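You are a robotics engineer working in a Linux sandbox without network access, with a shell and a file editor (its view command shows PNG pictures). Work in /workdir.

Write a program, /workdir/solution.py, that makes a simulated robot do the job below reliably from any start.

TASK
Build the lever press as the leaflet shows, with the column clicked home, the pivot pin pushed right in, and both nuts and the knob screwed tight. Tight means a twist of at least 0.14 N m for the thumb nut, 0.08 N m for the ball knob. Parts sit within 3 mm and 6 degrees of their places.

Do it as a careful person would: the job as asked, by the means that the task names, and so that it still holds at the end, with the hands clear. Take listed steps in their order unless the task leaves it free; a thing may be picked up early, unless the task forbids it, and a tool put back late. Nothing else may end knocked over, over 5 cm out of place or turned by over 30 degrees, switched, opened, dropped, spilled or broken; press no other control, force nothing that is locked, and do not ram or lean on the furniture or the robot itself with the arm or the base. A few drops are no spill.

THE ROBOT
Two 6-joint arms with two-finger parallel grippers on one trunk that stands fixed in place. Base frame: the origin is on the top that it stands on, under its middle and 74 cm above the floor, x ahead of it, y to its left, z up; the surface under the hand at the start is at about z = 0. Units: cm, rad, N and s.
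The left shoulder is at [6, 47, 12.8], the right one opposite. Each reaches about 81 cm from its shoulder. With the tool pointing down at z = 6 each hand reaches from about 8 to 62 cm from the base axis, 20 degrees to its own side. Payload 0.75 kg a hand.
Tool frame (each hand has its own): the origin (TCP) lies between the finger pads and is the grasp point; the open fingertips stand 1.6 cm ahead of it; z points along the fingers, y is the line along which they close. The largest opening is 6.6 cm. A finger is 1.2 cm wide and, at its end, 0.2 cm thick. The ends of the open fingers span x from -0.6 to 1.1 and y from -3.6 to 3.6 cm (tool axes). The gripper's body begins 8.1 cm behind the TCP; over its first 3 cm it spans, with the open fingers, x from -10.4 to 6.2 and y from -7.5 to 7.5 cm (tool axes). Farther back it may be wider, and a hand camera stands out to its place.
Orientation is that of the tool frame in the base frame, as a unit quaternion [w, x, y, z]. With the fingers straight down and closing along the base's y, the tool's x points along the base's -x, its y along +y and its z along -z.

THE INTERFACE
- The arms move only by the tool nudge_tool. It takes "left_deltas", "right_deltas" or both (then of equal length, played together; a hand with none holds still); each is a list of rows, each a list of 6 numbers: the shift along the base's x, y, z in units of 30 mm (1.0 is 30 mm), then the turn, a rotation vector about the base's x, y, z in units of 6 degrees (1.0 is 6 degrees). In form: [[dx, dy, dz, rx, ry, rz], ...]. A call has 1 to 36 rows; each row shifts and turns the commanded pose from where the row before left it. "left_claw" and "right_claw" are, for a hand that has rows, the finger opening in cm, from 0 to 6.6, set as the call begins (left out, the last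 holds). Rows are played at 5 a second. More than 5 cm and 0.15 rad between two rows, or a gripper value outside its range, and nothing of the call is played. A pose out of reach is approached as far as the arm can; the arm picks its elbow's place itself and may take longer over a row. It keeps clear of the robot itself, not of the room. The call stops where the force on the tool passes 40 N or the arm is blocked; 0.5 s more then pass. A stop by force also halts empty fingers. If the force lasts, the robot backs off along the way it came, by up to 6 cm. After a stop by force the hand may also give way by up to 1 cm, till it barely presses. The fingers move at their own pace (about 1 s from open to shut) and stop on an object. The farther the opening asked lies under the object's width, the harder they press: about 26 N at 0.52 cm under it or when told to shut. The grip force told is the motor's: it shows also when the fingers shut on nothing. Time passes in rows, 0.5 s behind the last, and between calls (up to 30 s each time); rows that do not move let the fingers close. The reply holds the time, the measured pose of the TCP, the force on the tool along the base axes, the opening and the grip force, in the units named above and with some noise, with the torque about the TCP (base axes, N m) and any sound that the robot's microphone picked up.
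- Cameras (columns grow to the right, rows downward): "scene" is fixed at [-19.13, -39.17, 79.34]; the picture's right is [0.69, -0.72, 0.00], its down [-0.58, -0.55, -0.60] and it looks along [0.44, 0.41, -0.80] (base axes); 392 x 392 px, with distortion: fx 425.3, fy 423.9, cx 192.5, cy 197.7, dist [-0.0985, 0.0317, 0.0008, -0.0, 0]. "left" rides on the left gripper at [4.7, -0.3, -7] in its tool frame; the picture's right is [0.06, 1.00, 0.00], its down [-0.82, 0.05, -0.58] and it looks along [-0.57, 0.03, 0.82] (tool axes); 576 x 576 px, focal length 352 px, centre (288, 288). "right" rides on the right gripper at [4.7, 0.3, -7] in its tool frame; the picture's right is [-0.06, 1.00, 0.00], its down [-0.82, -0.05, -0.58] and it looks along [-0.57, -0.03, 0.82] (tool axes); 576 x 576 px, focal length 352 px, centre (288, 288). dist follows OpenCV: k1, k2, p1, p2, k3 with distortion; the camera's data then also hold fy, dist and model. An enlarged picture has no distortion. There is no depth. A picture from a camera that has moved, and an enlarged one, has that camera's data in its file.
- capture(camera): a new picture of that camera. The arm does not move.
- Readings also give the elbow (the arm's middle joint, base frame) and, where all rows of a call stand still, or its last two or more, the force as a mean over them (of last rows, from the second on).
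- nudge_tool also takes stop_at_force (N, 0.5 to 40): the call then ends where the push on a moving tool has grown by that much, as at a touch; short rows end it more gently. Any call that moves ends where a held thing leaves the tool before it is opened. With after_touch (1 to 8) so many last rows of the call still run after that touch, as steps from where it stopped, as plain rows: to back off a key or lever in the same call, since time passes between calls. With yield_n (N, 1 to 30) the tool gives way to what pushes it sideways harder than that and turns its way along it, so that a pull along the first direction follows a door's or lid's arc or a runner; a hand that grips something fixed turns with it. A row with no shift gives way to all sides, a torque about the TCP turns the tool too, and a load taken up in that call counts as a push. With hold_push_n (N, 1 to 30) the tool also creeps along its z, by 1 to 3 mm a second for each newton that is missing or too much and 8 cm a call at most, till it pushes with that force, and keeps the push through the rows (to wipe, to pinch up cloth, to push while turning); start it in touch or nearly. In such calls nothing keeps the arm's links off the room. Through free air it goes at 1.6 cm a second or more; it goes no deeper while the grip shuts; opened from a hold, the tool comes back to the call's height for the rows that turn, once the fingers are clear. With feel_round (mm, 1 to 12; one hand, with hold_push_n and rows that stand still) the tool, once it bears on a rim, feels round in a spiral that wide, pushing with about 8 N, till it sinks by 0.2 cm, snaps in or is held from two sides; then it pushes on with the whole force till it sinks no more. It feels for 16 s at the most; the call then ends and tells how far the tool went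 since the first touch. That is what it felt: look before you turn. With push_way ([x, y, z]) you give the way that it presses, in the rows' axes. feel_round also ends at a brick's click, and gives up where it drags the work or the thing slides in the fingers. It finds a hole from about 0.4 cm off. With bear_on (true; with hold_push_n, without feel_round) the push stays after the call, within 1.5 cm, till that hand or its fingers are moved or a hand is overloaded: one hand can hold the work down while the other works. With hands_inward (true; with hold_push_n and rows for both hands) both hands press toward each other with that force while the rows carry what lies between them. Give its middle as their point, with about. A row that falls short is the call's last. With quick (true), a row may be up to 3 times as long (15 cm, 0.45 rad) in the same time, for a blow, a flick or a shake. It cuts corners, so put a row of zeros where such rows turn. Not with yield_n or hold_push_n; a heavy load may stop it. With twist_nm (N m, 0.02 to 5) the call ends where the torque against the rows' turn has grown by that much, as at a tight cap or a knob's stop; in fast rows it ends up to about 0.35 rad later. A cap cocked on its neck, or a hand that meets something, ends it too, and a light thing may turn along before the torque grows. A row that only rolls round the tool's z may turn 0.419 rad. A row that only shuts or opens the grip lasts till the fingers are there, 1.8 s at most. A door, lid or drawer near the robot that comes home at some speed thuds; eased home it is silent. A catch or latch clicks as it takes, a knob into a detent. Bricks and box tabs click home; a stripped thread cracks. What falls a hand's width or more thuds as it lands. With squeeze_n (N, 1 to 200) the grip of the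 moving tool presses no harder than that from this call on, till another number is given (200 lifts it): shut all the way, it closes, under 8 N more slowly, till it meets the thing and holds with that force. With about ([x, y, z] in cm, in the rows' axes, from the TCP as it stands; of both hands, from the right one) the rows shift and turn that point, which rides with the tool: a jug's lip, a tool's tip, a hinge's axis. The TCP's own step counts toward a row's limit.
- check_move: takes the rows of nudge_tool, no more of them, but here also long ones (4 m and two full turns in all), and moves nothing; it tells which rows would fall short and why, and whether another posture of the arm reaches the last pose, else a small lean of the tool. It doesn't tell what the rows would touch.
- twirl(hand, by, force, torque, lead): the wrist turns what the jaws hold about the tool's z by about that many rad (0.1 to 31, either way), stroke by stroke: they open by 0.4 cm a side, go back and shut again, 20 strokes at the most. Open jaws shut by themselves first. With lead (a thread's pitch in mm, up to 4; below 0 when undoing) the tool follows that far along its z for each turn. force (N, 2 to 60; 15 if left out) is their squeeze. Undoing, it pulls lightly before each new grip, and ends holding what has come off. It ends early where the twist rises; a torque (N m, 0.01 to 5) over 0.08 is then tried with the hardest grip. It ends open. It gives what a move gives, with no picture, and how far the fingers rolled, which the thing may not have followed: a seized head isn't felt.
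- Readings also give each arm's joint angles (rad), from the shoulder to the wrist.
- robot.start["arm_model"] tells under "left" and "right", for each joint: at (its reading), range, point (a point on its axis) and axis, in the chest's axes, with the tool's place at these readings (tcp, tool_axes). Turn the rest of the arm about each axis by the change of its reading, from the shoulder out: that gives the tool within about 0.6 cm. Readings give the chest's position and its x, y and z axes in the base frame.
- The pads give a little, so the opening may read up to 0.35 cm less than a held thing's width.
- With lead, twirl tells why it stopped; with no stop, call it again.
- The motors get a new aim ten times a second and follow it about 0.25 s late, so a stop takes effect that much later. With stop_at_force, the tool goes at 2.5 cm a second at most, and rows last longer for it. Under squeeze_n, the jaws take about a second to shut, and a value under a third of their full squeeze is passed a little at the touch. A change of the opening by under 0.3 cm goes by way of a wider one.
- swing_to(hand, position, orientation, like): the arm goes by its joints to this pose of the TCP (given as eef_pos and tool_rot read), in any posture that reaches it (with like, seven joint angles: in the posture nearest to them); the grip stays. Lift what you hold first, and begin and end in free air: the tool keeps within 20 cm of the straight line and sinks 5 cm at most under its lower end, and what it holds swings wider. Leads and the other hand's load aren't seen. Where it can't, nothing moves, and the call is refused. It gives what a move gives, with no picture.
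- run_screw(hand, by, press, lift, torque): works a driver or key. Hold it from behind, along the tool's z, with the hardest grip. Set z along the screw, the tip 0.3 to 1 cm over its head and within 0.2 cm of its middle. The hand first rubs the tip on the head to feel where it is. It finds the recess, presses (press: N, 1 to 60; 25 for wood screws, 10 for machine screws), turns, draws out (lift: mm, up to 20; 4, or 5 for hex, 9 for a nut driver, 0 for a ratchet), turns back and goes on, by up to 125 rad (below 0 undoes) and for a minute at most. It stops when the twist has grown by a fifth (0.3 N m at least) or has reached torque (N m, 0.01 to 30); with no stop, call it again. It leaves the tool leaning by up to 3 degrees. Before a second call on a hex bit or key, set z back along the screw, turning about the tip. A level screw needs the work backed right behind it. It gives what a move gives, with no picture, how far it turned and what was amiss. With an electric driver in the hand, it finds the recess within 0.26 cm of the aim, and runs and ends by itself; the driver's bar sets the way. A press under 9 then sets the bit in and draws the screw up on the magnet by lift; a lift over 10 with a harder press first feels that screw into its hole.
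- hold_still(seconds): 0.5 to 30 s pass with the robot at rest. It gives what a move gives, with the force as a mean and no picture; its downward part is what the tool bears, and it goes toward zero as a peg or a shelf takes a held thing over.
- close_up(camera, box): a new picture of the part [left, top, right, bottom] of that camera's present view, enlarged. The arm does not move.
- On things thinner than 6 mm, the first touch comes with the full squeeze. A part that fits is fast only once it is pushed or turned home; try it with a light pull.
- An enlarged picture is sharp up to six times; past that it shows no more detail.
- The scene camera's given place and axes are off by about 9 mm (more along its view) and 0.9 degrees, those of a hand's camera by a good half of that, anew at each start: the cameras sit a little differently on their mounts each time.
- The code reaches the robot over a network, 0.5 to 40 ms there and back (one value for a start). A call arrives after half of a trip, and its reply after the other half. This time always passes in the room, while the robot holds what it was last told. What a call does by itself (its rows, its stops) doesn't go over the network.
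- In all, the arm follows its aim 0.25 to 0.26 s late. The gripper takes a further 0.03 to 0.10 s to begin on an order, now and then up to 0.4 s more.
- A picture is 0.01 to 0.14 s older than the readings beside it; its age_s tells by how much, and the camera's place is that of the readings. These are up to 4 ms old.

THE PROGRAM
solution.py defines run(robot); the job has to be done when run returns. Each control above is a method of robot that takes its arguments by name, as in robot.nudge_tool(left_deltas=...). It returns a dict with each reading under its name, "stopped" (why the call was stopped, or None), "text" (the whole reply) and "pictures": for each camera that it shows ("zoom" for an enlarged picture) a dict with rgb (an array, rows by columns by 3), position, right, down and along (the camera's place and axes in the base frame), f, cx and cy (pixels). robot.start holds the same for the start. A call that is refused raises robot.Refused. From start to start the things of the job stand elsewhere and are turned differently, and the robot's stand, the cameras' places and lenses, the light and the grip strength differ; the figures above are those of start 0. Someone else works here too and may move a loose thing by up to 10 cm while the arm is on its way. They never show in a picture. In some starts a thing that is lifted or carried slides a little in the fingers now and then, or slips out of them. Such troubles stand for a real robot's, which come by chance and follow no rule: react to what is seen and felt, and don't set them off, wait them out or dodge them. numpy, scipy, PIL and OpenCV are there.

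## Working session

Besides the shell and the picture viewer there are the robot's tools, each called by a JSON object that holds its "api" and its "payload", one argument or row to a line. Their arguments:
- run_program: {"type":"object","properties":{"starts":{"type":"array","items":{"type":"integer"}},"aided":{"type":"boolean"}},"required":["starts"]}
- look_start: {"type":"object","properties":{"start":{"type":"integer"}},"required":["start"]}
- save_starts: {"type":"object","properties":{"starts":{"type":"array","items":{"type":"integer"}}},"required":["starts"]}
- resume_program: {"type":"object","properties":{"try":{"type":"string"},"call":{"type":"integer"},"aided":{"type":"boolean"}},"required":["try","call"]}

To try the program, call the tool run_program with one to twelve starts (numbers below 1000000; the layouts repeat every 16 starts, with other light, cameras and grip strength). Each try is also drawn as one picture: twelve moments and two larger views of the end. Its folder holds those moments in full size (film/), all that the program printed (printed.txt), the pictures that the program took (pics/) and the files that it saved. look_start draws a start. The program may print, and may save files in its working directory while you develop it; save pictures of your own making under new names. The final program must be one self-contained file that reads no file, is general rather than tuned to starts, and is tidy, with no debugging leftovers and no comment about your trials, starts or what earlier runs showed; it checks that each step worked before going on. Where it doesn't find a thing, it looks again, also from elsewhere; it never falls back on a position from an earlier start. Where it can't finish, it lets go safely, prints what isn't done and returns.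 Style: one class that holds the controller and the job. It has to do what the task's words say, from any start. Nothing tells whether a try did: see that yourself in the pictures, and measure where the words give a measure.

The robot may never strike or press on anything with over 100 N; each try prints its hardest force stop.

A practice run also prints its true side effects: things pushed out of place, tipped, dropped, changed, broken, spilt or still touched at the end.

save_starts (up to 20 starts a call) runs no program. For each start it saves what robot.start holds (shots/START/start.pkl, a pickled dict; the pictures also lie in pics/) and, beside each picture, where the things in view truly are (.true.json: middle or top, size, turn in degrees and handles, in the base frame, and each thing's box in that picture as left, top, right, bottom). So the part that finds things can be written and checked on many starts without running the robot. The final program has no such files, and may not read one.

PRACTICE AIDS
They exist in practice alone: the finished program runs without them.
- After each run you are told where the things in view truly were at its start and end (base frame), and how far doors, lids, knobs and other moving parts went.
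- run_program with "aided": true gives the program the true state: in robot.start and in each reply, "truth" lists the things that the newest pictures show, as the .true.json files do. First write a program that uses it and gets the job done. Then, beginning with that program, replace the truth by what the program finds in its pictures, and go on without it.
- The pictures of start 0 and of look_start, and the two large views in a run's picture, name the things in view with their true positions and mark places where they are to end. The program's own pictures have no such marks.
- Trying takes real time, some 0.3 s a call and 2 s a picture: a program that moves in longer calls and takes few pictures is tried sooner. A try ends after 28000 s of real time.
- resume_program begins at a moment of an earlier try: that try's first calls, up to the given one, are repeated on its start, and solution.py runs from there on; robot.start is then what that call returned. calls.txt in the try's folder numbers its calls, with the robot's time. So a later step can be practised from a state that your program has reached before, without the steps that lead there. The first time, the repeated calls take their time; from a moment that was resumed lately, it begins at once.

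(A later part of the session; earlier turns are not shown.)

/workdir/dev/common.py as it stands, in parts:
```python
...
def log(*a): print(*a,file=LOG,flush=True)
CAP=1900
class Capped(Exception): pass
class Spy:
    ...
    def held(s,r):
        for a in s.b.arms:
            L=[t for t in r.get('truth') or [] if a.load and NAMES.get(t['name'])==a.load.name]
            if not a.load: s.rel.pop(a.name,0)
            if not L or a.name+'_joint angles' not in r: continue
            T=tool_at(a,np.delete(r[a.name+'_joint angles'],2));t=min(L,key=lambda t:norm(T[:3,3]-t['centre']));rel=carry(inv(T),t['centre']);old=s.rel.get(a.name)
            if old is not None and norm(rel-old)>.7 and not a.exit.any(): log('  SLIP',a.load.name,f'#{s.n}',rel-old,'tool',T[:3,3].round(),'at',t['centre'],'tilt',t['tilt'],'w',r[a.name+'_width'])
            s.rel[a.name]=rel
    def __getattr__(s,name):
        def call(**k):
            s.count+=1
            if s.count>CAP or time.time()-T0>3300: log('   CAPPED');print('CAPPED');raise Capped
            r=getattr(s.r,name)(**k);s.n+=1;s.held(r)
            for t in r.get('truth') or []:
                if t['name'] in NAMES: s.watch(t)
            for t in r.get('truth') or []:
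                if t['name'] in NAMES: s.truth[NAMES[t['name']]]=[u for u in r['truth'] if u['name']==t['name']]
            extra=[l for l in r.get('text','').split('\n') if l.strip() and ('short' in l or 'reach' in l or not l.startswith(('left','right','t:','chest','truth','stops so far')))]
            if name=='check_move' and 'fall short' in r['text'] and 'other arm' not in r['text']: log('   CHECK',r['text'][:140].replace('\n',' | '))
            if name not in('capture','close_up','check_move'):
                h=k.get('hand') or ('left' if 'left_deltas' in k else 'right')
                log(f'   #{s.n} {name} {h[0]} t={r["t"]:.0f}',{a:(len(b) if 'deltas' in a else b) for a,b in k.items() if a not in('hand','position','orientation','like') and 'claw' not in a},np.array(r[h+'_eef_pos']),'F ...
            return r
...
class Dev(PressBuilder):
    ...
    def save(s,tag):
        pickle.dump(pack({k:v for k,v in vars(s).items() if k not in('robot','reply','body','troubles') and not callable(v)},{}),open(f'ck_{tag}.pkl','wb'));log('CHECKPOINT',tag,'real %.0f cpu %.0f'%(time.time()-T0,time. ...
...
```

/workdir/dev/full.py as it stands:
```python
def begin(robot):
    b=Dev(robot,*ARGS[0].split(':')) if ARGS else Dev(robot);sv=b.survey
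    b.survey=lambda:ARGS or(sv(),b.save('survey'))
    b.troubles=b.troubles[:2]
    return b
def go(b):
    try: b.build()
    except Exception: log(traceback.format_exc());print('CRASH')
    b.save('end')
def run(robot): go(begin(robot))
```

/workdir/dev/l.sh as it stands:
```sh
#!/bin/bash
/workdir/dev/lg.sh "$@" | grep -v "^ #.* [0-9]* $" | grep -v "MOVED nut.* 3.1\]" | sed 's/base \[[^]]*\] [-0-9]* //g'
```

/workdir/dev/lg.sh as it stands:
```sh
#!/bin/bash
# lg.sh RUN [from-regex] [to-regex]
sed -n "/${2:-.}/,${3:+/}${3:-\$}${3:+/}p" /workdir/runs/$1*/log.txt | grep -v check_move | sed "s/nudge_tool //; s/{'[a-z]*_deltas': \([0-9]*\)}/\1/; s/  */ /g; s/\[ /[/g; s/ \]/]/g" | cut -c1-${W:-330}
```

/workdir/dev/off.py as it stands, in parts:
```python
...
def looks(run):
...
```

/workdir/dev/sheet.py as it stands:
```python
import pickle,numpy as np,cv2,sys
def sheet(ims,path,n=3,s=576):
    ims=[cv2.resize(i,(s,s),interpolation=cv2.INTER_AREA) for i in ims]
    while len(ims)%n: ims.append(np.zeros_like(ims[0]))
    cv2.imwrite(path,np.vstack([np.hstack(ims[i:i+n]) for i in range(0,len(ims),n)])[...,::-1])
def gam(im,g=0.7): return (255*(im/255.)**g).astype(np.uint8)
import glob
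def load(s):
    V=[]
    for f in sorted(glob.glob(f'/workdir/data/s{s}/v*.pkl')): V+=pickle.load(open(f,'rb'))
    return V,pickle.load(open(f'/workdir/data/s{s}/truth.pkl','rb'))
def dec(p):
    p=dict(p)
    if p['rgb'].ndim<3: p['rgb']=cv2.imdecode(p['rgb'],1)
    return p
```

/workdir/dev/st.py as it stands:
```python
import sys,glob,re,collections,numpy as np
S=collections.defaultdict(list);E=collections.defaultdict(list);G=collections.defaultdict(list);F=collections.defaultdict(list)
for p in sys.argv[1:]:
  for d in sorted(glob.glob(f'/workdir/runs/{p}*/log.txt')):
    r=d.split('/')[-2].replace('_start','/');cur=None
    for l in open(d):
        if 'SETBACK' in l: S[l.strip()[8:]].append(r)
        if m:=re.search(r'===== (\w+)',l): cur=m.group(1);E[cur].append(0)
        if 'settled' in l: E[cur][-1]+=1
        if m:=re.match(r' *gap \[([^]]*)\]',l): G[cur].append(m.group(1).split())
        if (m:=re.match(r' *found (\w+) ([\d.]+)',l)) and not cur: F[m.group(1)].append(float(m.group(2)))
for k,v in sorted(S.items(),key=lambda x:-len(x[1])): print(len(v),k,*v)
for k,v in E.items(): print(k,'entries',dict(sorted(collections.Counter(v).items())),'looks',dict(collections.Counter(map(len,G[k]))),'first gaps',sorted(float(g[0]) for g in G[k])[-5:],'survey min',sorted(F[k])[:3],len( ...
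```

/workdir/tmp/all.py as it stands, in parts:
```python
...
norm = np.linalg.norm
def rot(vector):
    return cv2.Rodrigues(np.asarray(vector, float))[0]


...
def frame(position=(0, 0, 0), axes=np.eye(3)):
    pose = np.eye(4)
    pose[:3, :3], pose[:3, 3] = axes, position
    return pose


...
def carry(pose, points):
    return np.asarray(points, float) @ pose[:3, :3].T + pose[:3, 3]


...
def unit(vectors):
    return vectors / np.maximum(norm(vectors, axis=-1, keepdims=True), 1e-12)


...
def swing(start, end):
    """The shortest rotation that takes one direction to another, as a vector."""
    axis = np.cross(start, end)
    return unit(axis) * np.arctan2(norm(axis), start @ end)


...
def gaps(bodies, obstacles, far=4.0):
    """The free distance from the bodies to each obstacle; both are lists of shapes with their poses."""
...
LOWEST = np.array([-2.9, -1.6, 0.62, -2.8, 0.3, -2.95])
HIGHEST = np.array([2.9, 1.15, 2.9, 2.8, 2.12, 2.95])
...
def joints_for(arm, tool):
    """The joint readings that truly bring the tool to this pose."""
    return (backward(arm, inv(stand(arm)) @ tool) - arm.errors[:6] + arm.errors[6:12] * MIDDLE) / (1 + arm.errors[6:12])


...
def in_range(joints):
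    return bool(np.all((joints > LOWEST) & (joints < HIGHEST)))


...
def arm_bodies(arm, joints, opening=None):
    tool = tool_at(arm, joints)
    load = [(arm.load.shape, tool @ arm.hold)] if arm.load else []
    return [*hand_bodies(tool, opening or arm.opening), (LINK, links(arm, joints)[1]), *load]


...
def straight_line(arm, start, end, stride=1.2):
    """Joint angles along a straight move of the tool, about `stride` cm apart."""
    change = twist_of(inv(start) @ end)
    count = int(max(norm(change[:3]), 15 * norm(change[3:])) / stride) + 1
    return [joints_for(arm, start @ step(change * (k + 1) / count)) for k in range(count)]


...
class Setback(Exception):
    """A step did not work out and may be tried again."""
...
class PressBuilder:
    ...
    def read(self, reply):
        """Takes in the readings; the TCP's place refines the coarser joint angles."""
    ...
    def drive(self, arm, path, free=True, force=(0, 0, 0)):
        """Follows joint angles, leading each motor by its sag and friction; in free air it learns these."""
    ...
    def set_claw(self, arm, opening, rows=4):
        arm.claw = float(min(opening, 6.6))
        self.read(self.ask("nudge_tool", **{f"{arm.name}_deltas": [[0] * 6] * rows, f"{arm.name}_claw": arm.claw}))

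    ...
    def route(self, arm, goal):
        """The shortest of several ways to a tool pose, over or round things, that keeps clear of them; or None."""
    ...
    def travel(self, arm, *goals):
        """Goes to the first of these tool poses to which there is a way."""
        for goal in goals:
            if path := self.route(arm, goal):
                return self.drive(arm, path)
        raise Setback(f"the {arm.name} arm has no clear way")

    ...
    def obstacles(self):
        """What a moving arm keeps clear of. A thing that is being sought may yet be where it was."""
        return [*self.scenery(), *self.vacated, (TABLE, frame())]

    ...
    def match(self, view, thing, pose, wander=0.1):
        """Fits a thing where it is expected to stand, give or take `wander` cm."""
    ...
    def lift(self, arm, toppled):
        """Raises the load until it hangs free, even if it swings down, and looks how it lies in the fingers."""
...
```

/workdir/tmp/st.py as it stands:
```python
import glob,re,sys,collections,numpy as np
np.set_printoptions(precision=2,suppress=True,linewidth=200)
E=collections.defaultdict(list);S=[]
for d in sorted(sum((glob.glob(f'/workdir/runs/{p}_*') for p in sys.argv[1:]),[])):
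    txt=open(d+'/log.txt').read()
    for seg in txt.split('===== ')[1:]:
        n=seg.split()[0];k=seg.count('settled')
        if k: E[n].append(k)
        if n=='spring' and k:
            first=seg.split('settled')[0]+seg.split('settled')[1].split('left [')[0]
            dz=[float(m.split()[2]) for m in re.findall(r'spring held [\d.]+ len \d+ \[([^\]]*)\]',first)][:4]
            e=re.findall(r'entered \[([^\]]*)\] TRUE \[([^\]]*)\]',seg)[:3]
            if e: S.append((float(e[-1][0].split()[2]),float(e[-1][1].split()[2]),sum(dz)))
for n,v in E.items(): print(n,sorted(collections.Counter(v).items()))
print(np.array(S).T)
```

```bash
cd /workdir && cp dev/full.py dev/dr.py && cat >> dev/dr.py <<'E'
def run(robot):
    globals().update(CAP=4500,LIMIT=5400)
    b=begin(robot);lift=b.lift;rng=np.random.default_rng(int(abs(sum(robot.start['left_wrist_force'])+robot.start['left_eef_pos'][0])*1e3))
    def lift2(arm,top):
        lift(arm,top);t=arm.load
        if getattr(t,'dropped',0): return
        t.dropped=1
        if rng.random()>.5: return
        for _ in range(200):
            p0=arm.tool[:3,3];p=p0+(b.named['base'].pose[:3,3]-p0)*rng.uniform(0,.9)+rng.normal(0,3,3);u,v=[(x-arm.shoulder)*[1,1,0] for x in(p0,p)]
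            T=frame([*p[:2],0],rot(swing(u,v))@arm.tool[:3,:3]@rot(rng.normal(0,.25,3)))
            T[2,3]=rng.uniform(3,7)-carry(T@arm.hold,t.shape.corners)[:,2].min();j=joints_for(arm,T)
            if in_range(j) and j[2]>.9 and gaps(arm_bodies(arm,j,6.6),b.obstacles()).min()>2.5 and b.route(arm,T): break
        else: return
        b.travel(arm,T);d=unit((p-p0)*[1,1,0])
        P=[np.clip(j,LOWEST,HIGHEST) for j in straight_line(arm,arm.tool,frame(2.2*d+1.5*Z)@arm.tool,3.0)]
        arm.claw=min(arm.opening+1,6.6)
        with suppress(Setback): b.drive(arm,P+P[-1:]*6,free=False)
        log('   DROP',t.name,arm.tool[:3,3]);b.set_claw(arm,0);b.save('drop'+t.name);raise Setback('test drop '+t.name)
    b.lift=lift2
    import builtins;pr=builtins.print;globals()['print']=lambda *a,**k:pr(*a,**k) if k or not str(a[0]).startswith('Setback') else None
    go(b)
E
sed -i 's/^CAP=1900/CAP=1900;LIMIT=3300/; s/time.time()-T0>3300/time.time()-T0>LIMIT/; s/norm(rel-old)>.7 and/norm(rel-old)>70 and/' dev/common.py; python3 build.py dr
```

```text
(no output)
```

{"api": "run_program", "payload": {
  "starts": [1600,1602,1604,1605,1607,1609,1611,1612,1613,1615],
  "aided": true
}}

```text
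start 1600: the program ran to its end; ended at 2761 s after 2494 calls; force stops 1, the hardest at 40 N; side effects: none; picture: runs/073_start1600/film.png
truly, at the start (base frame, cm): press base middle [24.8, 2.8, 1.9], turned 65.0 degrees; die plate middle [17.4, 36.9, 0.5], turned 162.0 degrees; brass nest middle [10.0, 11.2, 1.2], turned -175.0 degrees; press head middle [42.6, 33.4, 4.4], turned -74.0 degrees; guide bush middle [33.4, -14.0, 1.9], turned 13.0 degrees; return spring middle [17.1, -10.8, 1.1], turned 49.0 degrees; steel ram middle [24.3, -18.5, 5.2], turned -85.0 degrees; finger guard middle [24.7, -23.7, 3.4], turned -85.0 degrees; red lever middle [9.9, -14.9, 1.6], turned -61.0 degrees; pivot pin middle [25.1, -31.0, 0.9], turned -62.0 degrees; thumb nut middle [15.6, 26.9, 0.7], turned -116.0 degrees; thumb nut middle [9.1, 31.7, 0.7], turned 118.0 degrees; square column middle [26.3, 26.1, 5.6], turned -47.0 degrees; ball knob middle [10.9, -30.5, 1.4], turned 51.0 degrees; wooden holder middle [24.5, -21.1, 1.5], turned -85.0 degrees; leaflet middle [49.6, 3.2, 13.3], turned -94.0 degrees
truly, at the end (base frame, cm): press base middle [24.1, 0.5, 1.9], turned 55.0 degrees; die plate middle [24.4, 1.0, 1.9], turned -125.0 degrees; brass nest middle [24.4, 1.0, 2.6], turned -126.0 degrees; press head middle [22.6, -1.7, 14.8], turned 55.0 degrees; guide bush middle [24.4, 0.9, 12.2], turned 159.0 degrees; return spring middle [24.4, 1.0, 14.6], turned -103.0 degrees; steel ram middle [24.4, 0.9, 11.9], turned -110.0 degrees; finger guard middle [27.9, 5.7, 4.4], turned -125.0 degrees; red lever middle [24.9, 1.4, 18.3], turned 53.0 degrees; pivot pin middle [22.9, -2.5, 18.0], turned 55.0 degrees; thumb nut middle [27.1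, -0.9, 3.1], turned 153.0 degrees; thumb nut middle [21.8, 2.7, 3.1], turned -28.0 degrees; square column middle [20.7, -4.4, 7.0], turned 145.0 degrees; ball knob middle [28.3, 5.9, 19.9], turned 29.0 degrees; wooden holder middle [24.3, -21.3, 1.5], turned -85.0 degrees
The press is built.

start 1602: the program ran to its end; ended at 2811 s after 2149 calls; force stops 0; side effects: none; picture: runs/073_start1602/film.png
truly, at the start (base frame, cm): press base middle [38.7, -14.4, 1.9], turned 178.0 degrees; die plate middle [17.9, -9.4, 0.5], turned 157.0 degrees; brass nest middle [25.3, 5.4, 1.2], turned 171.0 degrees; press head middle [42.1, 32.4, 4.4], turned -171.0 degrees; guide bush middle [28.5, -48.1, 1.9], turned 152.0 degrees; return spring middle [15.8, -26.4, 1.1], turned 130.0 degrees; steel ram middle [41.1, -31.1, 5.2], turned -74.0 degrees; finger guard middle [42.6, -36.1, 3.4], turned -74.0 degrees; red lever middle [31.9, -30.7, 1.6], turned -93.0 degrees; pivot pin middle [26.6, -37.9, 0.9], turned -123.0 degrees; thumb nut middle [20.4, 11.3, 0.7], turned -71.0 degrees; thumb nut middle [26.4, 27.2, 0.7], turned -71.0 degrees; square column middle [46.4, 9.4, 5.6], turned -123.0 degrees; ball knob middle [18.3, -37.4, 1.4], turned 103.0 degrees; wooden holder middle [41.8, -33.6, 1.5], turned -74.0 degrees; leaflet middle [60.7, -14.8, 13.3], turned -89.0 degrees
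truly, at the end (base frame, cm): press base middle [38.7, -14.4, 1.9], turned 178.0 degrees; die plate middle [38.2, -14.4, 1.9], turned 178.0 degrees; brass nest middle [38.2, -14.4, 2.6], turned -2.0 degrees; press head middle [41.4, -14.5, 14.8], turned 178.0 degrees; guide bush middle [38.2, -14.4, 12.2], turned 123.0 degrees; return spring middle [38.2, -14.4, 14.6], turned -89.0 degrees; steel ram middle [38.2, -14.4, 11.9], turned -76.0 degrees; finger guard middle [32.3, -14.2, 4.4], turned -2.0 degrees; red lever middle [37.5, -14.5, 18.3], turned 178.0 degrees; pivot pin middle [41.9, -13.8, 18.0], turned 178.0 degrees; thumb nut middle [38.3, -11.2, 3.1], turned -130.0 degrees; thumb nut middle [38.1, -17.6, 3.1], turned -165.0 degrees; square column middle [44.7, -14.6, 7.0], turned 178.0 degrees; ball knob middle [31.9, -14.3, 19.9], turned 55.0 degrees; wooden holder middle [41.7, -33.6, 1.5], turned -73.0 degrees
The press is built.

start 1604: the program ran to its end; ended at 2354 s after 2298 calls; force stops 0; side effects: none; picture: runs/073_start1604/film.png
truly, at the start (base frame, cm): press base middle [19.5, 4.4, 1.9], turned 36.0 degrees; die plate middle [16.3, 24.3, 0.5], turned -17.0 degrees; brass nest middle [36.0, 19.3, 1.2], turned 29.0 degrees; press head middle [27.0, 41.7, 4.4], turned 169.0 degrees; guide bush middle [9.9, -8.6, 1.9], turned -75.0 degrees; return spring middle [17.4, -26.0, 1.1], turned 90.0 degrees; steel ram middle [34.0, -19.3, 5.2], turned -121.0 degrees; finger guard middle [31.4, -23.7, 3.4], turned -121.0 degrees; red lever middle [21.4, -19.5, 1.6], turned -95.0 degrees; pivot pin middle [14.0, -20.4, 0.9], turned -125.0 degrees; thumb nut middle [-6.3, 27.6, 0.7], turned 43.0 degrees;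 thumb nut middle [17.6, 40.2, 0.7], turned 0.0 degrees; square column middle [22.9, 27.6, 5.6], turned -62.0 degrees; wooden holder middle [32.7, -21.5, 1.5], turned -121.0 degrees; leaflet middle [50.1, 12.5, 13.3], turned -88.0 degrees
truly, at the end (base frame, cm): press base middle [19.8, 1.2, 1.9], turned 45.0 degrees; die plate middle [20.2, 1.6, 1.9], turned 45.0 degrees; brass nest middle [20.2, 1.6, 2.6], turned 45.0 degrees; press head middle [17.9, -0.7, 14.8], turned 45.0 degrees; guide bush middle [20.2, 1.6, 12.2], turned 154.0 degrees; return spring middle [20.2, 1.6, 14.6], turned 7.0 degrees; steel ram middle [20.2, 1.6, 11.9], turned 51.0 degrees; finger guard middle [24.3, 5.7, 4.4], turned -135.0 degrees; red lever middle [20.7, 2.0, 18.3], turned 43.0 degrees; pivot pin middle [18.1, -1.5, 18.0], turned 48.0 degrees; thumb nut middle [17.9, 3.8, 3.1], turned -95.0 degrees; thumb nut middle [22.4, -0.7, 3.1], turned 41.0 degrees; square column middle [15.6, -3.0, 7.0], turned 45.0 degrees; ball knob middle [24.8, 5.9, 19.9], turned 89.0 degrees; wooden holder middle [32.7, -21.5, 1.5], turned -121.0 degrees; leaflet middle [50.1, 12.5, 13.3], turned -88.0 degrees
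The press is built.

start 1605: the program ran to its end; ended at 1808 s after 1852 calls; force stops 0; side effects: none; picture: runs/073_start1605/film.png
truly, at the start (base frame, cm): press base middle [30.0, 0.0, 1.9], turned 142.0 degrees; die plate middle [37.6, 41.4, 0.5], turned 46.0 degrees; brass nest middle [44.8, 30.8, 1.2], turned -108.0 degrees; press head middle [31.3, 13.3, 4.4], turned 4.0 degrees; guide bush middle [10.3, -29.8, 1.9], turned 36.0 degrees; return spring middle [21.1, -41.5, 1.1], turned 50.0 degrees; steel ram middle [35.0, -15.5, 5.2], turned -85.0 degrees; finger guard middle [35.5, -20.7, 3.4], turned -85.0 degrees; red lever middle [28.6, -23.9, 1.6], turned -85.0 degrees; pivot pin middle [21.3, -19.5, 0.9], turned -98.0 degrees; thumb nut middle [9.7, 24.2, 0.7], turned 46.0 degrees; thumb nut middle [21.6, 43.5, 0.7], turned -39.0 degrees; square column middle [27.2, 30.5, 5.6], turned -58.0 degrees; wooden holder middle [35.3, -18.1, 1.5], turned -85.0 degrees; leaflet middle [54.2, -0.9, 13.3], turned -88.0 degrees
truly, at the end (base frame, cm): press base middle [19.0, -2.2, 1.9], turned 137.0 degrees; die plate middle [18.7, -1.9, 1.9], turned -43.0 degrees; brass nest middle [18.7, -1.9, 2.6], turned 136.0 degrees; press head middle [20.9, -4.1, 14.8], turned 137.0 degrees; guide bush middle [18.6, -1.9, 12.2], turned -80.0 degrees; return spring middle [18.6, -2.0, 14.6], turned 16.0 degrees; steel ram middle [18.6, -1.9, 11.9], turned -152.0 degrees; finger guard middle [14.4, 2.2, 4.4], turned -43.0 degrees; red lever middle [18.1, -1.5, 18.3], turned 137.0 degrees; pivot pin middle [21.8, -3.9, 18.0], turned 137.0 degrees; thumb nut middle [20.9, 0.4, 3.1], turned -130.0 degrees; thumb nut middle [16.5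, -4.2, 3.1], turned 140.0 degrees; square column middle [23.4, -6.3, 7.0], turned 137.0 degrees; ball knob middle [13.9, 2.3, 19.9], turned -31.0 degrees; wooden holder middle [35.2, -18.1, 1.5], turned -85.0 degrees
The press is built.

start 1607: the program ran to its end; ended at 1744 s after 1396 calls; force stops 0; side effects: none; picture: runs/073_start1607/film.png
truly, at the start (base frame, cm): press base middle [24.2, -1.9, 1.9], turned 52.0 degrees; die plate middle [39.5, 14.0, 0.5], turned -87.0 degrees; brass nest middle [40.4, 41.8, 1.2], turned 10.0 degrees; press head middle [15.2, 19.1, 4.4], turned -93.0 degrees; guide bush middle [51.7, -27.4, 1.9], turned 160.0 degrees; return spring middle [37.4, -4.2, 1.1], turned 124.0 degrees; steel ram middle [42.6, -15.5, 5.2], turned -74.0 degrees; finger guard middle [44.1, -20.5, 3.4], turned -74.0 degrees; red lever middle [31.9, -22.7, 1.6], turned -88.0 degrees; pivot pin middle [21.4, -28.6, 0.9], turned -114.0 degrees; thumb nut middle [24.5, 26.5, 0.7], turned 48.0 degrees; square column middle [43.3, 27.5, 5.6], turned -95.0 degrees; ball knob middle [41.7, -44.3, 1.4], turned 52.0 degrees; wooden holder middle [43.3, -18.0, 1.5], turned -74.0 degrees; leaflet middle [60.2, 1.5, 13.3], turned -88.0 degrees
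truly, at the end (base frame, cm): press base middle [14.8, -4.2, 1.9], turned 40.0 degrees; die plate middle [15.2, -3.9, 1.9], turned -140.0 degrees; brass nest middle [15.2, -3.9, 2.6], turned -140.0 degrees; press head middle [12.7, -5.9, 14.8], turned 39.0 degrees; guide bush middle [15.2, -3.9, 12.2], turned -71.0 degrees; return spring middle [15.3, -3.9, 14.6], turned 143.0 degrees; steel ram middle [15.2, -4.0, 11.9], turned 114.0 degrees; finger guard middle [19.7, -0.2, 4.4], turned -140.0 degrees; red lever middle [15.7, -3.6, 18.3], turned 38.0 degrees; pivot pin middle [12.8, -6.8, 18.0], turned -143.0 degrees; thumb nut middle [17.2, -6.4, 3.1], turned -19.0 degrees; thumb nut middle [13.1, -1.5, 3.1], turned 151.0 degrees; square column middle [10.2, -8.1, 7.0], turned 39.0 degrees; ball knob middle [20.2, -0.1, 19.9], turned -105.0 degrees; wooden holder middle [43.3, -18.1, 1.5], turned -74.0 degrees
The press is built.

start 1609: the program ran to its end; ended at 2151 s after 1754 calls; force stops 0; side effects: none; picture: runs/073_start1609/film.png
truly, at the start (base frame, cm): press base middle [20.3, -5.6, 1.9], turned 30.0 degrees; die plate middle [32.9, 32.1, 0.5], turned -63.0 degrees; brass nest middle [39.3, 1.5, 1.2], turned -141.0 degrees; press head middle [22.8, 13.7, 4.4], turned 70.0 degrees; guide bush middle [46.5, -34.5, 1.9], turned -169.0 degrees; return spring middle [24.6, -37.2, 1.1], turned -93.0 degrees; steel ram middle [39.5, -17.8, 5.2], turned -112.0 degrees; finger guard middle [37.5, -22.6, 3.4], turned -112.0 degrees; red lever middle [28.4, -25.3, 1.6], turned -82.0 degrees; pivot pin middle [22.7, -26.9, 0.9], turned -100.0 degrees; thumb nut middle [31.4, 18.3, 0.7], turned -116.0 degrees; thumb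 nut middle [13.8, 35.0, 0.7], turned 70.0 degrees; square column middle [38.9, 17.5, 5.6], turned -95.0 degrees; ball knob middle [14.2, -36.4, 1.4], turned -11.0 degrees; wooden holder middle [38.5, -20.2, 1.5], turned -112.0 degrees; leaflet middle [56.4, -5.8, 13.3], turned -90.0 degrees
truly, at the end (base frame, cm): press base middle [20.4, -5.5, 1.9], turned 31.0 degrees; die plate middle [20.8, -5.3, 1.9], turned -150.0 degrees; brass nest middle [20.8, -5.3, 2.6], turned -149.0 degrees; press head middle [22.8, 13.7, 4.4], turned 70.0 degrees; guide bush middle [46.5, -34.5, 1.9], turned -169.0 degrees; return spring middle [24.6, -37.2, 1.1], turned -93.0 degrees; steel ram middle [39.4, -17.9, 5.2], turned -112.0 degrees; finger guard middle [25.9, -2.3, 4.8], turned -150.0 degrees; red lever middle [28.4, -25.3, 1.6], turned -82.0 degrees; pivot pin middle [22.7, -26.9, 0.9], turned -100.0 degrees; thumb nut middle [19.2, -2.5, 3.1], turned 71.0 degrees; thumb nut middle [22.4, -8.0, 3.1], turned 41.0 degrees; square column middle [38.9, 17.5, 5.6], turned -95.0 degrees; ball knob middle [14.2, -36.4, 1.4], turned -11.0 degrees; wooden holder middle [38.4, -20.3, 1.5], turned -112.0 degrees
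Not fitted: guard, column, head, bush, spring, ram, lever, pin, knob.

start 1611: the program ran to its end; ended at 2105 s after 1810 calls; force stops 0; side effects: none; picture: runs/073_start1611/film.png
truly, at the start (base frame, cm): press base middle [22.9, -13.6, 1.9], turned 76.0 degrees; die plate middle [16.2, 17.5, 0.5], turned 138.0 degrees; brass nest middle [25.4, 32.5, 1.2], turned 22.0 degrees; press head middle [38.8, 15.9, 4.4], turned 129.0 degrees; guide bush middle [28.4, 3.9, 1.9], turned 91.0 degrees; return spring middle [37.0, -3.0, 1.1], turned 129.0 degrees; steel ram middle [41.6, -24.8, 5.2], turned -101.0 degrees; finger guard middle [40.6, -29.9, 3.4], turned -101.0 degrees; red lever middle [33.2, -21.0, 1.6], turned -90.0 degrees; pivot pin middle [17.3, -28.2, 0.9], turned -85.0 degrees; thumb nut middle [18.6, 31.3, 0.7], turned 117.0 degrees; thumb nut middle [34.0, 44.3, 0.7], turned -52.0 degrees; square column middle [40.4, 24.3, 5.6], turned -75.0 degrees; ball knob middle [19.3, -40.4, 1.4], turned -141.0 degrees; leaflet middle [57.2, 9.4, 13.3], turned -91.0 degrees; wooden holder middle [41.1, -27.3, 1.5], turned -101.0 degrees
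truly, at the end (base frame, cm): press base middle [22.8, -13.7, 1.9], turned 76.0 degrees; die plate middle [22.9, -13.2, 1.9], turned -103.0 degrees; brass nest middle [22.9, -13.3, 2.6], turned -103.0 degrees; press head middle [22.1, -16.3, 14.8], turned 76.0 degrees; guide bush middle [22.9, -13.2, 12.2], turned -59.0 degrees; return spring middle [22.8, -13.1, 14.6], turned -24.0 degrees; steel ram middle [22.8, -13.2, 11.9], turned 136.0 degrees; finger guard middle [24.2, -7.5, 4.4], turned 76.0 degrees; red lever middle [23.1, -12.6, 18.3], turned 74.0 degrees; pivot pin middle [22.7, -17.0, 18.0], turned 77.0 degrees; thumb nut middle [19.8, -12.5, 3.1], turned 57.0 degrees; square column middle [21.4, -19.6, 7.0], turned -104.0 degrees; ball knob middle [24.6, -7.2, 19.9], turned 42.0 degrees; wooden holder middle [40.9, -27.5, 1.5], turned -100.0 degrees
The press is built.

start 1612: the program ran to its end; ended at 2769 s after 1442 calls; force stops 0; side effects: none; picture: runs/073_start1612/film.png
truly, at the start (base frame, cm): press base middle [30.7, 0.9, 1.9], turned -57.0 degrees; die plate middle [22.9, 26.3, 0.5], turned -35.0 degrees; brass nest middle [36.1, 21.3, 1.2], turned -84.0 degrees; press head middle [45.3, 13.5, 4.4], turned -92.0 degrees; guide bush middle [17.1, 0.4, 1.9], turned -144.0 degrees; return spring middle [41.0, -16.4, 1.1], turned 84.0 degrees; steel ram middle [39.1, -25.9, 5.2], turned -61.0 degrees; finger guard middle [41.6, -30.4, 3.4], turned -61.0 degrees; red lever middle [30.6, -28.2, 1.6], turned -88.0 degrees; pivot pin middle [16.0, -30.2, 0.9], turned -65.0 degrees; thumb nut middle [30.9, 38.9, 0.7], turned -179.0 degrees; thumb nut middle [27.2, 46.6, 0.7], turned -146.0 degrees; square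 column middle [38.4, 28.6, 5.6], turned -102.0 degrees; ball knob middle [26.1, -36.4, 1.4], turned 101.0 degrees; wooden holder middle [40.3, -28.1, 1.5], turned -61.0 degrees; leaflet middle [61.8, 2.2, 13.3], turned -90.0 degrees
truly, at the end (base frame, cm): press base middle [25.6, 0.5, 1.9], turned -84.0 degrees; die plate middle [25.6, 0.0, 1.9], turned 96.0 degrees; brass nest middle [25.6, 0.0, 2.6], turned -84.0 degrees; press head middle [47.6, 8.0, 1.6], turned -114.0 degrees; guide bush middle [17.1, 0.4, 1.9], turned -144.0 degrees; return spring middle [41.0, -16.4, 1.1], turned 84.0 degrees; steel ram middle [39.0, -25.9, 5.2], turned -61.0 degrees; finger guard middle [26.2, -5.8, 4.4], turned -84.0 degrees; red lever middle [30.6, -28.2, 1.6], turned -88.0 degrees; pivot pin middle [16.0, -30.2, 0.9], turned -65.0 degrees; thumb nut middle [22.4, -0.3, 3.1], turned -37.0 degrees; square column middle [24.9, 6.5, 7.0], turned -84.0 degrees; ball knob middle [26.1, -36.4, 1.4], turned 101.0 degrees; wooden holder middle [40.3, -28.2, 1.5], turned -61.0 degrees; blue carton middle [22.0, -75.0, 1.7], turned 7.0 degrees
Not fitted: head, bush, spring, ram, lever, pin, knob.

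start 1613: the program ran to its end; ended at 1564 s after 1260 calls; force stops 0; side effects: none; picture: runs/073_start1613/film.png
truly, at the start (base frame, cm): press base middle [25.4, 3.1, 1.9], turned 92.0 degrees; die plate middle [42.0, 10.6, 0.5], turned -156.0 degrees; brass nest middle [33.3, 33.2, 1.2], turned 108.0 degrees; press head middle [51.7, 37.5, 4.4], turned 79.0 degrees; guide bush middle [28.5, -47.0, 1.9], turned -72.0 degrees; return spring middle [14.6, -25.9, 1.1], turned 69.0 degrees; steel ram middle [36.6, -8.4, 5.2], turned -76.0 degrees; finger guard middle [37.9, -13.5, 3.4], turned -76.0 degrees; red lever middle [26.2, -15.3, 1.6], turned 130.0 degrees; pivot pin middle [35.3, -32.8, 0.9], turned -107.0 degrees; thumb nut middle [34.0, 19.2, 0.7], turned -39.0 degrees; thumb nut middle [19.2, 38.6, 0.7], turned -96.0 degrees; square column middle [54.8, 23.5, 5.6], turned -99.0 degrees; ball knob middle [28.1, -37.1, 1.4], turned -53.0 degrees; wooden holder middle [37.3, -10.9, 1.5], turned -76.0 degrees; leaflet middle [59.0, -1.6, 13.3], turned -94.0 degrees
truly, at the end (base frame, cm): press base middle [15.9, 0.6, 1.9], turned 64.0 degrees; die plate middle [16.1, 1.1, 1.9], turned -116.0 degrees; brass nest middle [16.1, 1.1, 2.6], turned 63.0 degrees; press head middle [14.7, -1.7, 14.8], turned 64.0 degrees; guide bush middle [16.1, 1.2, 12.2], turned 171.0 degrees; return spring middle [16.2, 1.3, 14.6], turned -111.0 degrees; steel ram middle [16.1, 1.2, 11.9], turned -78.0 degrees; finger guard middle [18.7, 6.4, 4.4], turned -116.0 degrees; red lever middle [26.4, -9.6, 0.6], turned 124.0 degrees; pivot pin middle [35.3, -32.8, 0.9], turned -107.0 degrees; thumb nut middle [13.2, 2.5, 3.1], turned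 -105.0 degrees; thumb nut middle [18.9, -0.3, 3.1], turned -134.0 degrees; square column middle [13.2, -4.7, 7.0], turned 64.0 degrees; ball knob middle [28.1, -37.1, 1.4], turned -53.0 degrees; wooden holder middle [37.4, -11.1, 1.5], turned -78.0 degrees
Not fitted: lever, pin, knob.

start 1615: the program ran to its end; ended at 1923 s after 1503 calls; force stops 0; side effects: none; picture: runs/073_start1615/film.png
truly, at the start (base frame, cm): press base middle [37.1, -3.3, 1.9], turned -96.0 degrees; die plate middle [41.7, 12.1, 0.5], turned -117.0 degrees; brass nest middle [20.9, 3.6, 1.2], turned 16.0 degrees; press head middle [35.7, 29.3, 4.4], turned -70.0 degrees; guide bush middle [27.0, 10.6, 1.9], turned 31.0 degrees; return spring middle [44.3, -28.9, 1.1], turned 56.0 degrees; steel ram middle [34.9, -21.0, 5.2], turned -80.0 degrees; finger guard middle [35.8, -26.1, 3.4], turned -80.0 degrees; red lever middle [22.9, -15.0, 1.6], turned -124.0 degrees; pivot pin middle [13.9, -26.6, 0.9], turned -123.0 degrees; thumb nut middle [12.8, 23.5, 0.7], turned 140.0 degrees; thumb nut middle [38.5, 44.2, 0.7], turned 174.0 degrees; square column middle [38.7, 20.2, 5.6], turned -50.0 degrees; ball knob middle [22.8, -44.6, 1.4], turned -59.0 degrees; wooden holder middle [35.4, -23.5, 1.5], turned -80.0 degrees; leaflet middle [60.4, 2.9, 13.3], turned -86.0 degrees
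truly, at the end (base frame, cm): press base middle [34.2, -6.2, 1.9], turned -79.0 degrees; die plate middle [34.2, -6.7, 1.9], turned 100.0 degrees; brass nest middle [34.2, -6.7, 2.6], turned -80.0 degrees; press head middle [33.7, -3.6, 14.8], turned -79.0 degrees; return spring middle [34.2, -6.8, 14.6], turned 84.0 degrees; finger guard middle [35.4, -12.5, 4.4], turned -79.0 degrees; red lever middle [34.4, -7.4, 18.3], turned -80.0 degrees; pivot pin middle [32.9, -3.3, 18.0], turned -76.0 degrees; thumb nut middle [37.4, -6.1, 3.1], turned 85.0 degrees; thumb nut middle [31.1, -7.3, 3.1], turned -117.0 degrees; square column middle [33.0, -0.4, 7.0], turned -79.0 degrees; ball knob middle [35.3, -13.0, 19.9], turned 57.0 degrees; wooden holder middle [35.3, -23.5, 1.5], turned -80.0 degrees
The press is built.
```

```bash
cd /workdir && python3 dev/st.py 073 | grep -v entries | cut -c1-200
```

```text
8 the guard sticks on its way in 073/1609 073/1609 073/1609 073/1609 073/1609 073/1609 073/1609 073/1609
7 test drop nut 073/1600 073/1600 073/1605 073/1609 073/1609 073/1612 073/1613
5 test drop nest 073/1600 073/1602 073/1604 073/1611 073/1615
5 test drop spring 073/1600 073/1602 073/1604 073/1607 073/1615
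5 test drop plate 073/1602 073/1604 073/1609 073/1611 073/1613
5 test drop guard 073/1602 073/1604 073/1605 073/1609 073/1611
4 test drop column 073/1600 073/1602 073/1612 073/1613
4 test drop lever 073/1602 073/1604 073/1607 073/1613
4 test drop head 073/1604 073/1611 073/1612 073/1615
4 the head is nowhere to be seen 073/1612 073/1612 073/1612 073/1612
3 the guard is not where it was 073/1602 073/1602 073/1602
3 test drop bush 073/1602 073/1604 073/1607
3 test drop ram 073/1604 073/1605 073/1613
3 test drop pin 073/1604 073/1607 073/1615
3 test drop knob 073/1604 073/1611 073/1615
3 there is no grip that takes the lever to its place 073/1613 073/1613 073/1613
2 the nut is not where it was 073/1605 073/1609
1 the right arm was stopped on its way 073/1600
1 the fingers missed the guard 073/1602
1 the bush is not where it was 073/1602
1 the knob has slid in the fingers 073/1604
1 the plate slipped out of the fingers 073/1605
1 the nut slipped out of the fingers 073/1605
1 the lever is not home 073/1607
1 the guard is not home 073/1609
1 the ram is not where it was 073/1613
```

```bash
cd /workdir; dev/l.sh 073_start1609 "CHECKPOINT dropguard" | grep -E "=====|found|settled|entered|left|wiggled|SETBACK|gap|SLID" | cut -c1-130 | head -24
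```

```text
 SETBACK test drop guard
 found guard 0.71 [13.98 -16.78 3.] [-0. -0. 1.]
 found truly [13.6, -16.8, 2.8] yaw -100.0 tilt 90 believed tilt 0
 ===== guard right 1.0 (0, 0) False False
 settled [-0.03 -0.02 1.73] TRUE [-0.04 0.11 1.6] yaw 0 tilt 90 z [3.2, 8.9] 0
 entered [0.07 0.02 1.08] TRUE [-0.04 0.11 1.] yaw 0 tilt 90 z [2.6, 8.2] 0
 entered [0.07 0.02 1.08] TRUE [-0.04 0.11 1.] yaw 0 tilt 90 z [2.6, 8.2] 0
 entered [0.02 -0.01 1.09] TRUE [-0.04 0.11 1.] yaw 0 tilt 90 z [2.6, 8.2] 0
 left [0.2 0.06 1.03] TRUE [0.1 0.14 1.] yaw 0 tilt 89 z [2.5, 8.2] 0
 wiggled [0.06 -0.04 1.04] TRUE [-0.04 0.11 1.] yaw 0 tilt 89 z [2.5, 8.2] 0
 left [0.17 0.02 0.97] TRUE [0.05 0.06 0.9] yaw 0 tilt 89 z [2.4, 8.2] 0
 wiggled [0.09 -0.09 0.95] TRUE [-0.04 0.11 0.9] yaw 0 tilt 88 z [2.4, 8.2] 0
 left [0.26 -0.02 0.92] TRUE [0.14 0.01 0.9] yaw 0 tilt 88 z [2.4, 8.2] 0
 wiggled [0.14 -0.11 0.87] TRUE [-0. -0.03 0.9] yaw 0 tilt 87 z [2.3, 8.2] 0
 SETBACK the guard sticks on its way in
 gap [0.] TRUE [0.03 -0.08 0.04] yaw -180 tilt 0 z [1.4, 3.7] 0
 ===== guard right 1.1 (0, -8) False False
 settled [0.03 0.04 1.87] TRUE [0.1 0.14 1.6] yaw 1 tilt 89 z [3.2, 8.9] 0
 entered [-0.02 0.16 1.28] TRUE [0.15 0.23 1.1] yaw 0 tilt 90 z [2.7, 8.3] 0
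 entered [0.01 0.08 1.2] TRUE [0.1 0.14 1.] yaw 0 tilt 89 z [2.6, 8.3] 0
 entered [0. -0.08 1.19] TRUE [0.1 0.14 1.] yaw 0 tilt 89 z [2.5, 8.2] 0
 settled [-0.04 -0.02 1.74] TRUE [-0.04 0.11 1.7] yaw 0 tilt 90 z [3.2, 8.9] 0
 entered [0.06 0.04 1.11] TRUE [0.01 0.19 1.] yaw 1 tilt 90 z [2.6, 8.3] 0
 entered [0.1 0.01 1.06] TRUE [0.01 0.19 1.] yaw 0 tilt 90 z [2.6, 8.2] 0
```

```bash
cd /workdir && dev/l.sh 073_start1612 "CHECKPOINT drophead" | grep -E "examined|leaning|found|SETBACK|fit" | cut -c1-130 | head -12; python3 - <<'E'
exec(open('/workdir/dev/off.py').read())
for r,n in(('073_start1612','press head'),('073_start1609','finger guard')):
    d,L=looks(r);print([t for t in L[-1]['truth'] if t['name']==n])
E
dev/l.sh 073_start1600 | grep -B7 -A1 "was stopped" | cut -c1-190
```

```text
 SETBACK test drop head
 examined head 0.27 [19.01 6.42 4.7] [0. 1. -0.]
 leaning head 0.29 [18.96 5.02 5.42] [-0.04 0.45 -0.89]
 fit#849 head 0.30 len 43 [1.34 -0.12 -0.51] [0.4 0.95 0.21]
 fit#849 head 0.10 len 55 [0.68 -0.8 -0.26] [0.97 1.51 1.12]
 fit#849 head 0.35 len 57 [0.03 -0.39 0.95] [-1.09 0.47 -1.43]
 examined head 0.28 [24.56 10.11 2.92] [-0. 1. -0.]
 leaning head 0.26 [18.27 4.27 6.57] [0.22 0.61 0.76]
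 fit#862 head 0.04 len 53 [-0.52 -0.11 -0.8] [-0.12 -2.67 -0.19]
 fit#862 head 0.35 len 72 [1.14 0.19 -0.93] [-0.39 0.62 1.3]
 fit#862 head 0.31 len 76 [-0.33 0.3 0.17] [0.56 1.39 -0.09]
 examined head 0.4 [41.93 11.2 1.7] [-0. 1. -0.]
[{'name': 'press head', 'centre': [47.6, 8.0, 1.6], 'size': [10.1, 3.4, 8.8], 'yaw': -114.0, 'tilt': 92, 'foot_top_z': [-0.3, 3.5]}]
[{'name': 'finger guard', 'centre': [25.9, -2.3, 4.8], 'size': [0.5, 5.6, 6.0], 'yaw': -150.0, 'tilt': 106, 'foot_top_z': [1.3, 8.4]}]
 fit#1037 nut 0.45 len 12 [0.04 -0.6 1.35] [3.49 0.27 -0.09]
 examined nut 0.29 [2.84 -37.34 1.1] [-1. 0. -0.]
 leaning nut 0.37 [-1.67 -39.77 1.24] [-0.68 -0.01 -0.73]
 fit#1066 nut 0.30 len 14 [-1.05 0.96 0.61] [2.71 -0.07 3.53]
 fit#1066 nut 0.23 len 16 [-0.85 1.34 0.75] [4.27 -0.2 4.89]
 fit#1066 nut 0.54 len 12 [-0.1 0.7 0.02] [0.12 0.08 0.25]
 #1072 r t=981 19 [58.43 -41.83 12.22] F [6.5 -2.1 2.8] w 6.57 0 stopped in row 16 (right hand): the force on the tool passed its limit at 40 N (the readings are from after the stop)
 SETBACK the right arm was stopped on its way
 examined nut 0.56 [20.14 15.02 1.1] [-1. -0. 0.]
```

```bash
cd /workdir && cat > dev/ex.py <<'E'
import sys,glob,re,collections,numpy as np
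T=collections.defaultdict(list);Fa=collections.defaultdict(list)
num=lambda s:np.array(s.replace(',',' ').split(),float)
for p in sys.argv[1:]:
  for d in sorted(glob.glob(f'/workdir/runs/{p}*/log.txt')):
    r=d.split('/')[-2].replace('_start','/');ex=[]
    for l in open(d):
        if m:=re.match(r' *(examined|leaning) (\w+) ([\d.]+) \[([^]]*)\]',l):
            e=(float(m.group(3)),m.group(2),num(m.group(4)))
            if m.group(1)=='examined': ex.append(e)
            elif e[0]>ex[-1][0]+.07: ex[-1]=e
        if (m:=re.match(r' *found truly \[([^]]*)\] yaw \S+ tilt (\d+) believed tilt (\d+)',l)) and ex:
            c=num(m.group(1));n=ex[-1][1];good=[e[0] for e in ex if np.linalg.norm(e[2]-c)<2.5];t,b=int(m.group(2)),int(m.group(3))
            T[n].append((max(good,default=0),'' if abs(t-b)<15 or n=='pin' and abs(abs(t-90)-b)<15 else f'!{r}:{t}/{b}'));Fa[n]+=[e[0] for e in ex if np.linalg.norm(e[2]-c)>=2.5];ex=[]
for n in T: print(n,'true',*[f'{s}{x}' for s,x in sorted(T[n])],'| false',len(Fa[n]),sorted(Fa[n])[-4:])
E
python3 dev/ex.py 062 063 065 072 073; cat dev/vs.py | head -20; dev/l.sh 073_start1612 "CHECKPOINT drophead" | grep -A4 -E "examined head 0.4" | head -12
```

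```text
nut true 0.56 0.59 0.6 0.6 0.61 0.63 0.63 0.64 0.65 0.65 0.65 0.65 0.65 0.66 0.67 0.67 0.67 0.68 0.68 0.68 0.68 0.68 0.68 0.68 0.69 0.71 0.71 0.72 0.75 0.76 | false 17 [0.44, 0.45, 0.45, 0.47]
base true 0.62 0.66 | false 0 []
nest true 0.6 0.64 0.66 0.66 0.68 0.68 0.68 0.68 0.7 0.71 0.73 0.74!062/43:90/180 0.74!062/43:90/180 0.75!062/43:90/180 | false 0 []
pin true 0.64 0.65 0.68 0.68 0.7 0.71 | false 0 []
knob true 0.85 0.86 0.87 0.88 0.88 0.88 0.88 0.89 0.89 | false 0 []
bush true 0.66 0.66 0.68 0.69 0.71 0.71 0.72 0.73 0.74 0.74 | false 0 []
lever true 0.68 0.7 0.71 0.71 0.71 0.71 0.72 0.75 0.76 0.76 0.77 0.78 | false 0 []
guard true 0.5!073/1609:106/40 0.55 0.56 0.59 0.67 0.67 0.71!073/1609:90/0 0.72 0.74 0.77 0.77 0.79 0.8 0.81 | false 0 []
column true 0.62 0.66 0.66 0.72 0.73 0.74 0.74 0.75 0.78 | false 0 []
ram true 0.59 0.64 0.67 0.68 0.68 0.69 0.69 0.69 0.69 0.7 0.71 0.72 0.74 | false 0 []
plate true 0.67 0.69 0.71 0.72 0.72 0.74 0.74 0.75 0.77 0.78 | false 1 [0.29]
head true 0.68 0.69 0.69 0.72 0.73 0.75 | false 0 []
spring true 0.63 0.63!073/1615:180/0 0.64 0.65 0.66 0.66!073/1600:179/0 0.68 0.68!073/1602:179/0 0.69 0.69 0.7 0.7!073/1607:180/0 0.72!065/83:180/0 | false 1 [0.02]
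import sys,glob;sys.path.insert(0,'/workdir/dev')
from sheet import *
d=sorted(glob.glob(f'/workdir/runs/{sys.argv[1]}*'))[-1];lo,hi=int(sys.argv[2]),int(sys.argv[3])
F=[f for f in sorted(glob.glob(d+'/v*.jpg')) if lo<=int(f[-8:-4])<=hi]
n=int(sys.argv[4]) if len(sys.argv)>4 else min(len(F),3)
sheet([cv2.imread(f)[...,::-1] for f in F],'/workdir/tmp/a.png',n,int(sys.argv[5]) if len(sys.argv)>5 else min(576,1500//n))
 examined head 0.4 [41.93 11.2 1.7] [-0. 1. -0.]
 leaning head 0.4 [41.85 11.16 1.7] [-0. 1. 0.]
 fit#883 head 0.33 len 81 [-0.07 0.21 0.09] [-0.46 -0.35 0.05]
 fit#883 head 0.51 len 85 [-0.02 0.12 0.24] [-0.82 0.01 -0.05]
 fit#883 head 0.37 len 85 [0.12 0.13 0.19] [-1.11 -0.72 -0.33]
--
 examined head 0.42 [41.84 11.28 1.7] [-0. 1. -0.]
 leaning head 0.29 [45.17 9.24 4.4] [0. 0. 1.]
 fit#1045 head 0.49 len 76 [-0.01 0.13 0.12] [-0.5 0.04 -0.08]
 fit#1045 head 0.40 len 79 [-0.03 0.24 0.02] [-0.98 -0.16 0.12]
 fit#1045 head 0.39 len 82 [0.11 0.08 0.1] [-1.27 -0.72 0.09]
```

```bash
cd /workdir && python3 - <<'E'
exec(open('/workdir/dev/off.py').read())
d,L=looks('073_start1612');L=[l for l in L if 863<=l['n']<=900];print([l['n'] for l in L])
sheet([cv2.imread(l['f'])[...,::-1] for l in L[:6]],'/workdir/tmp/a.png',3,400)
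E
```

```text
[865, 868, 871, 874, 877, 880, 883, 888, 893, 896, 899]
```

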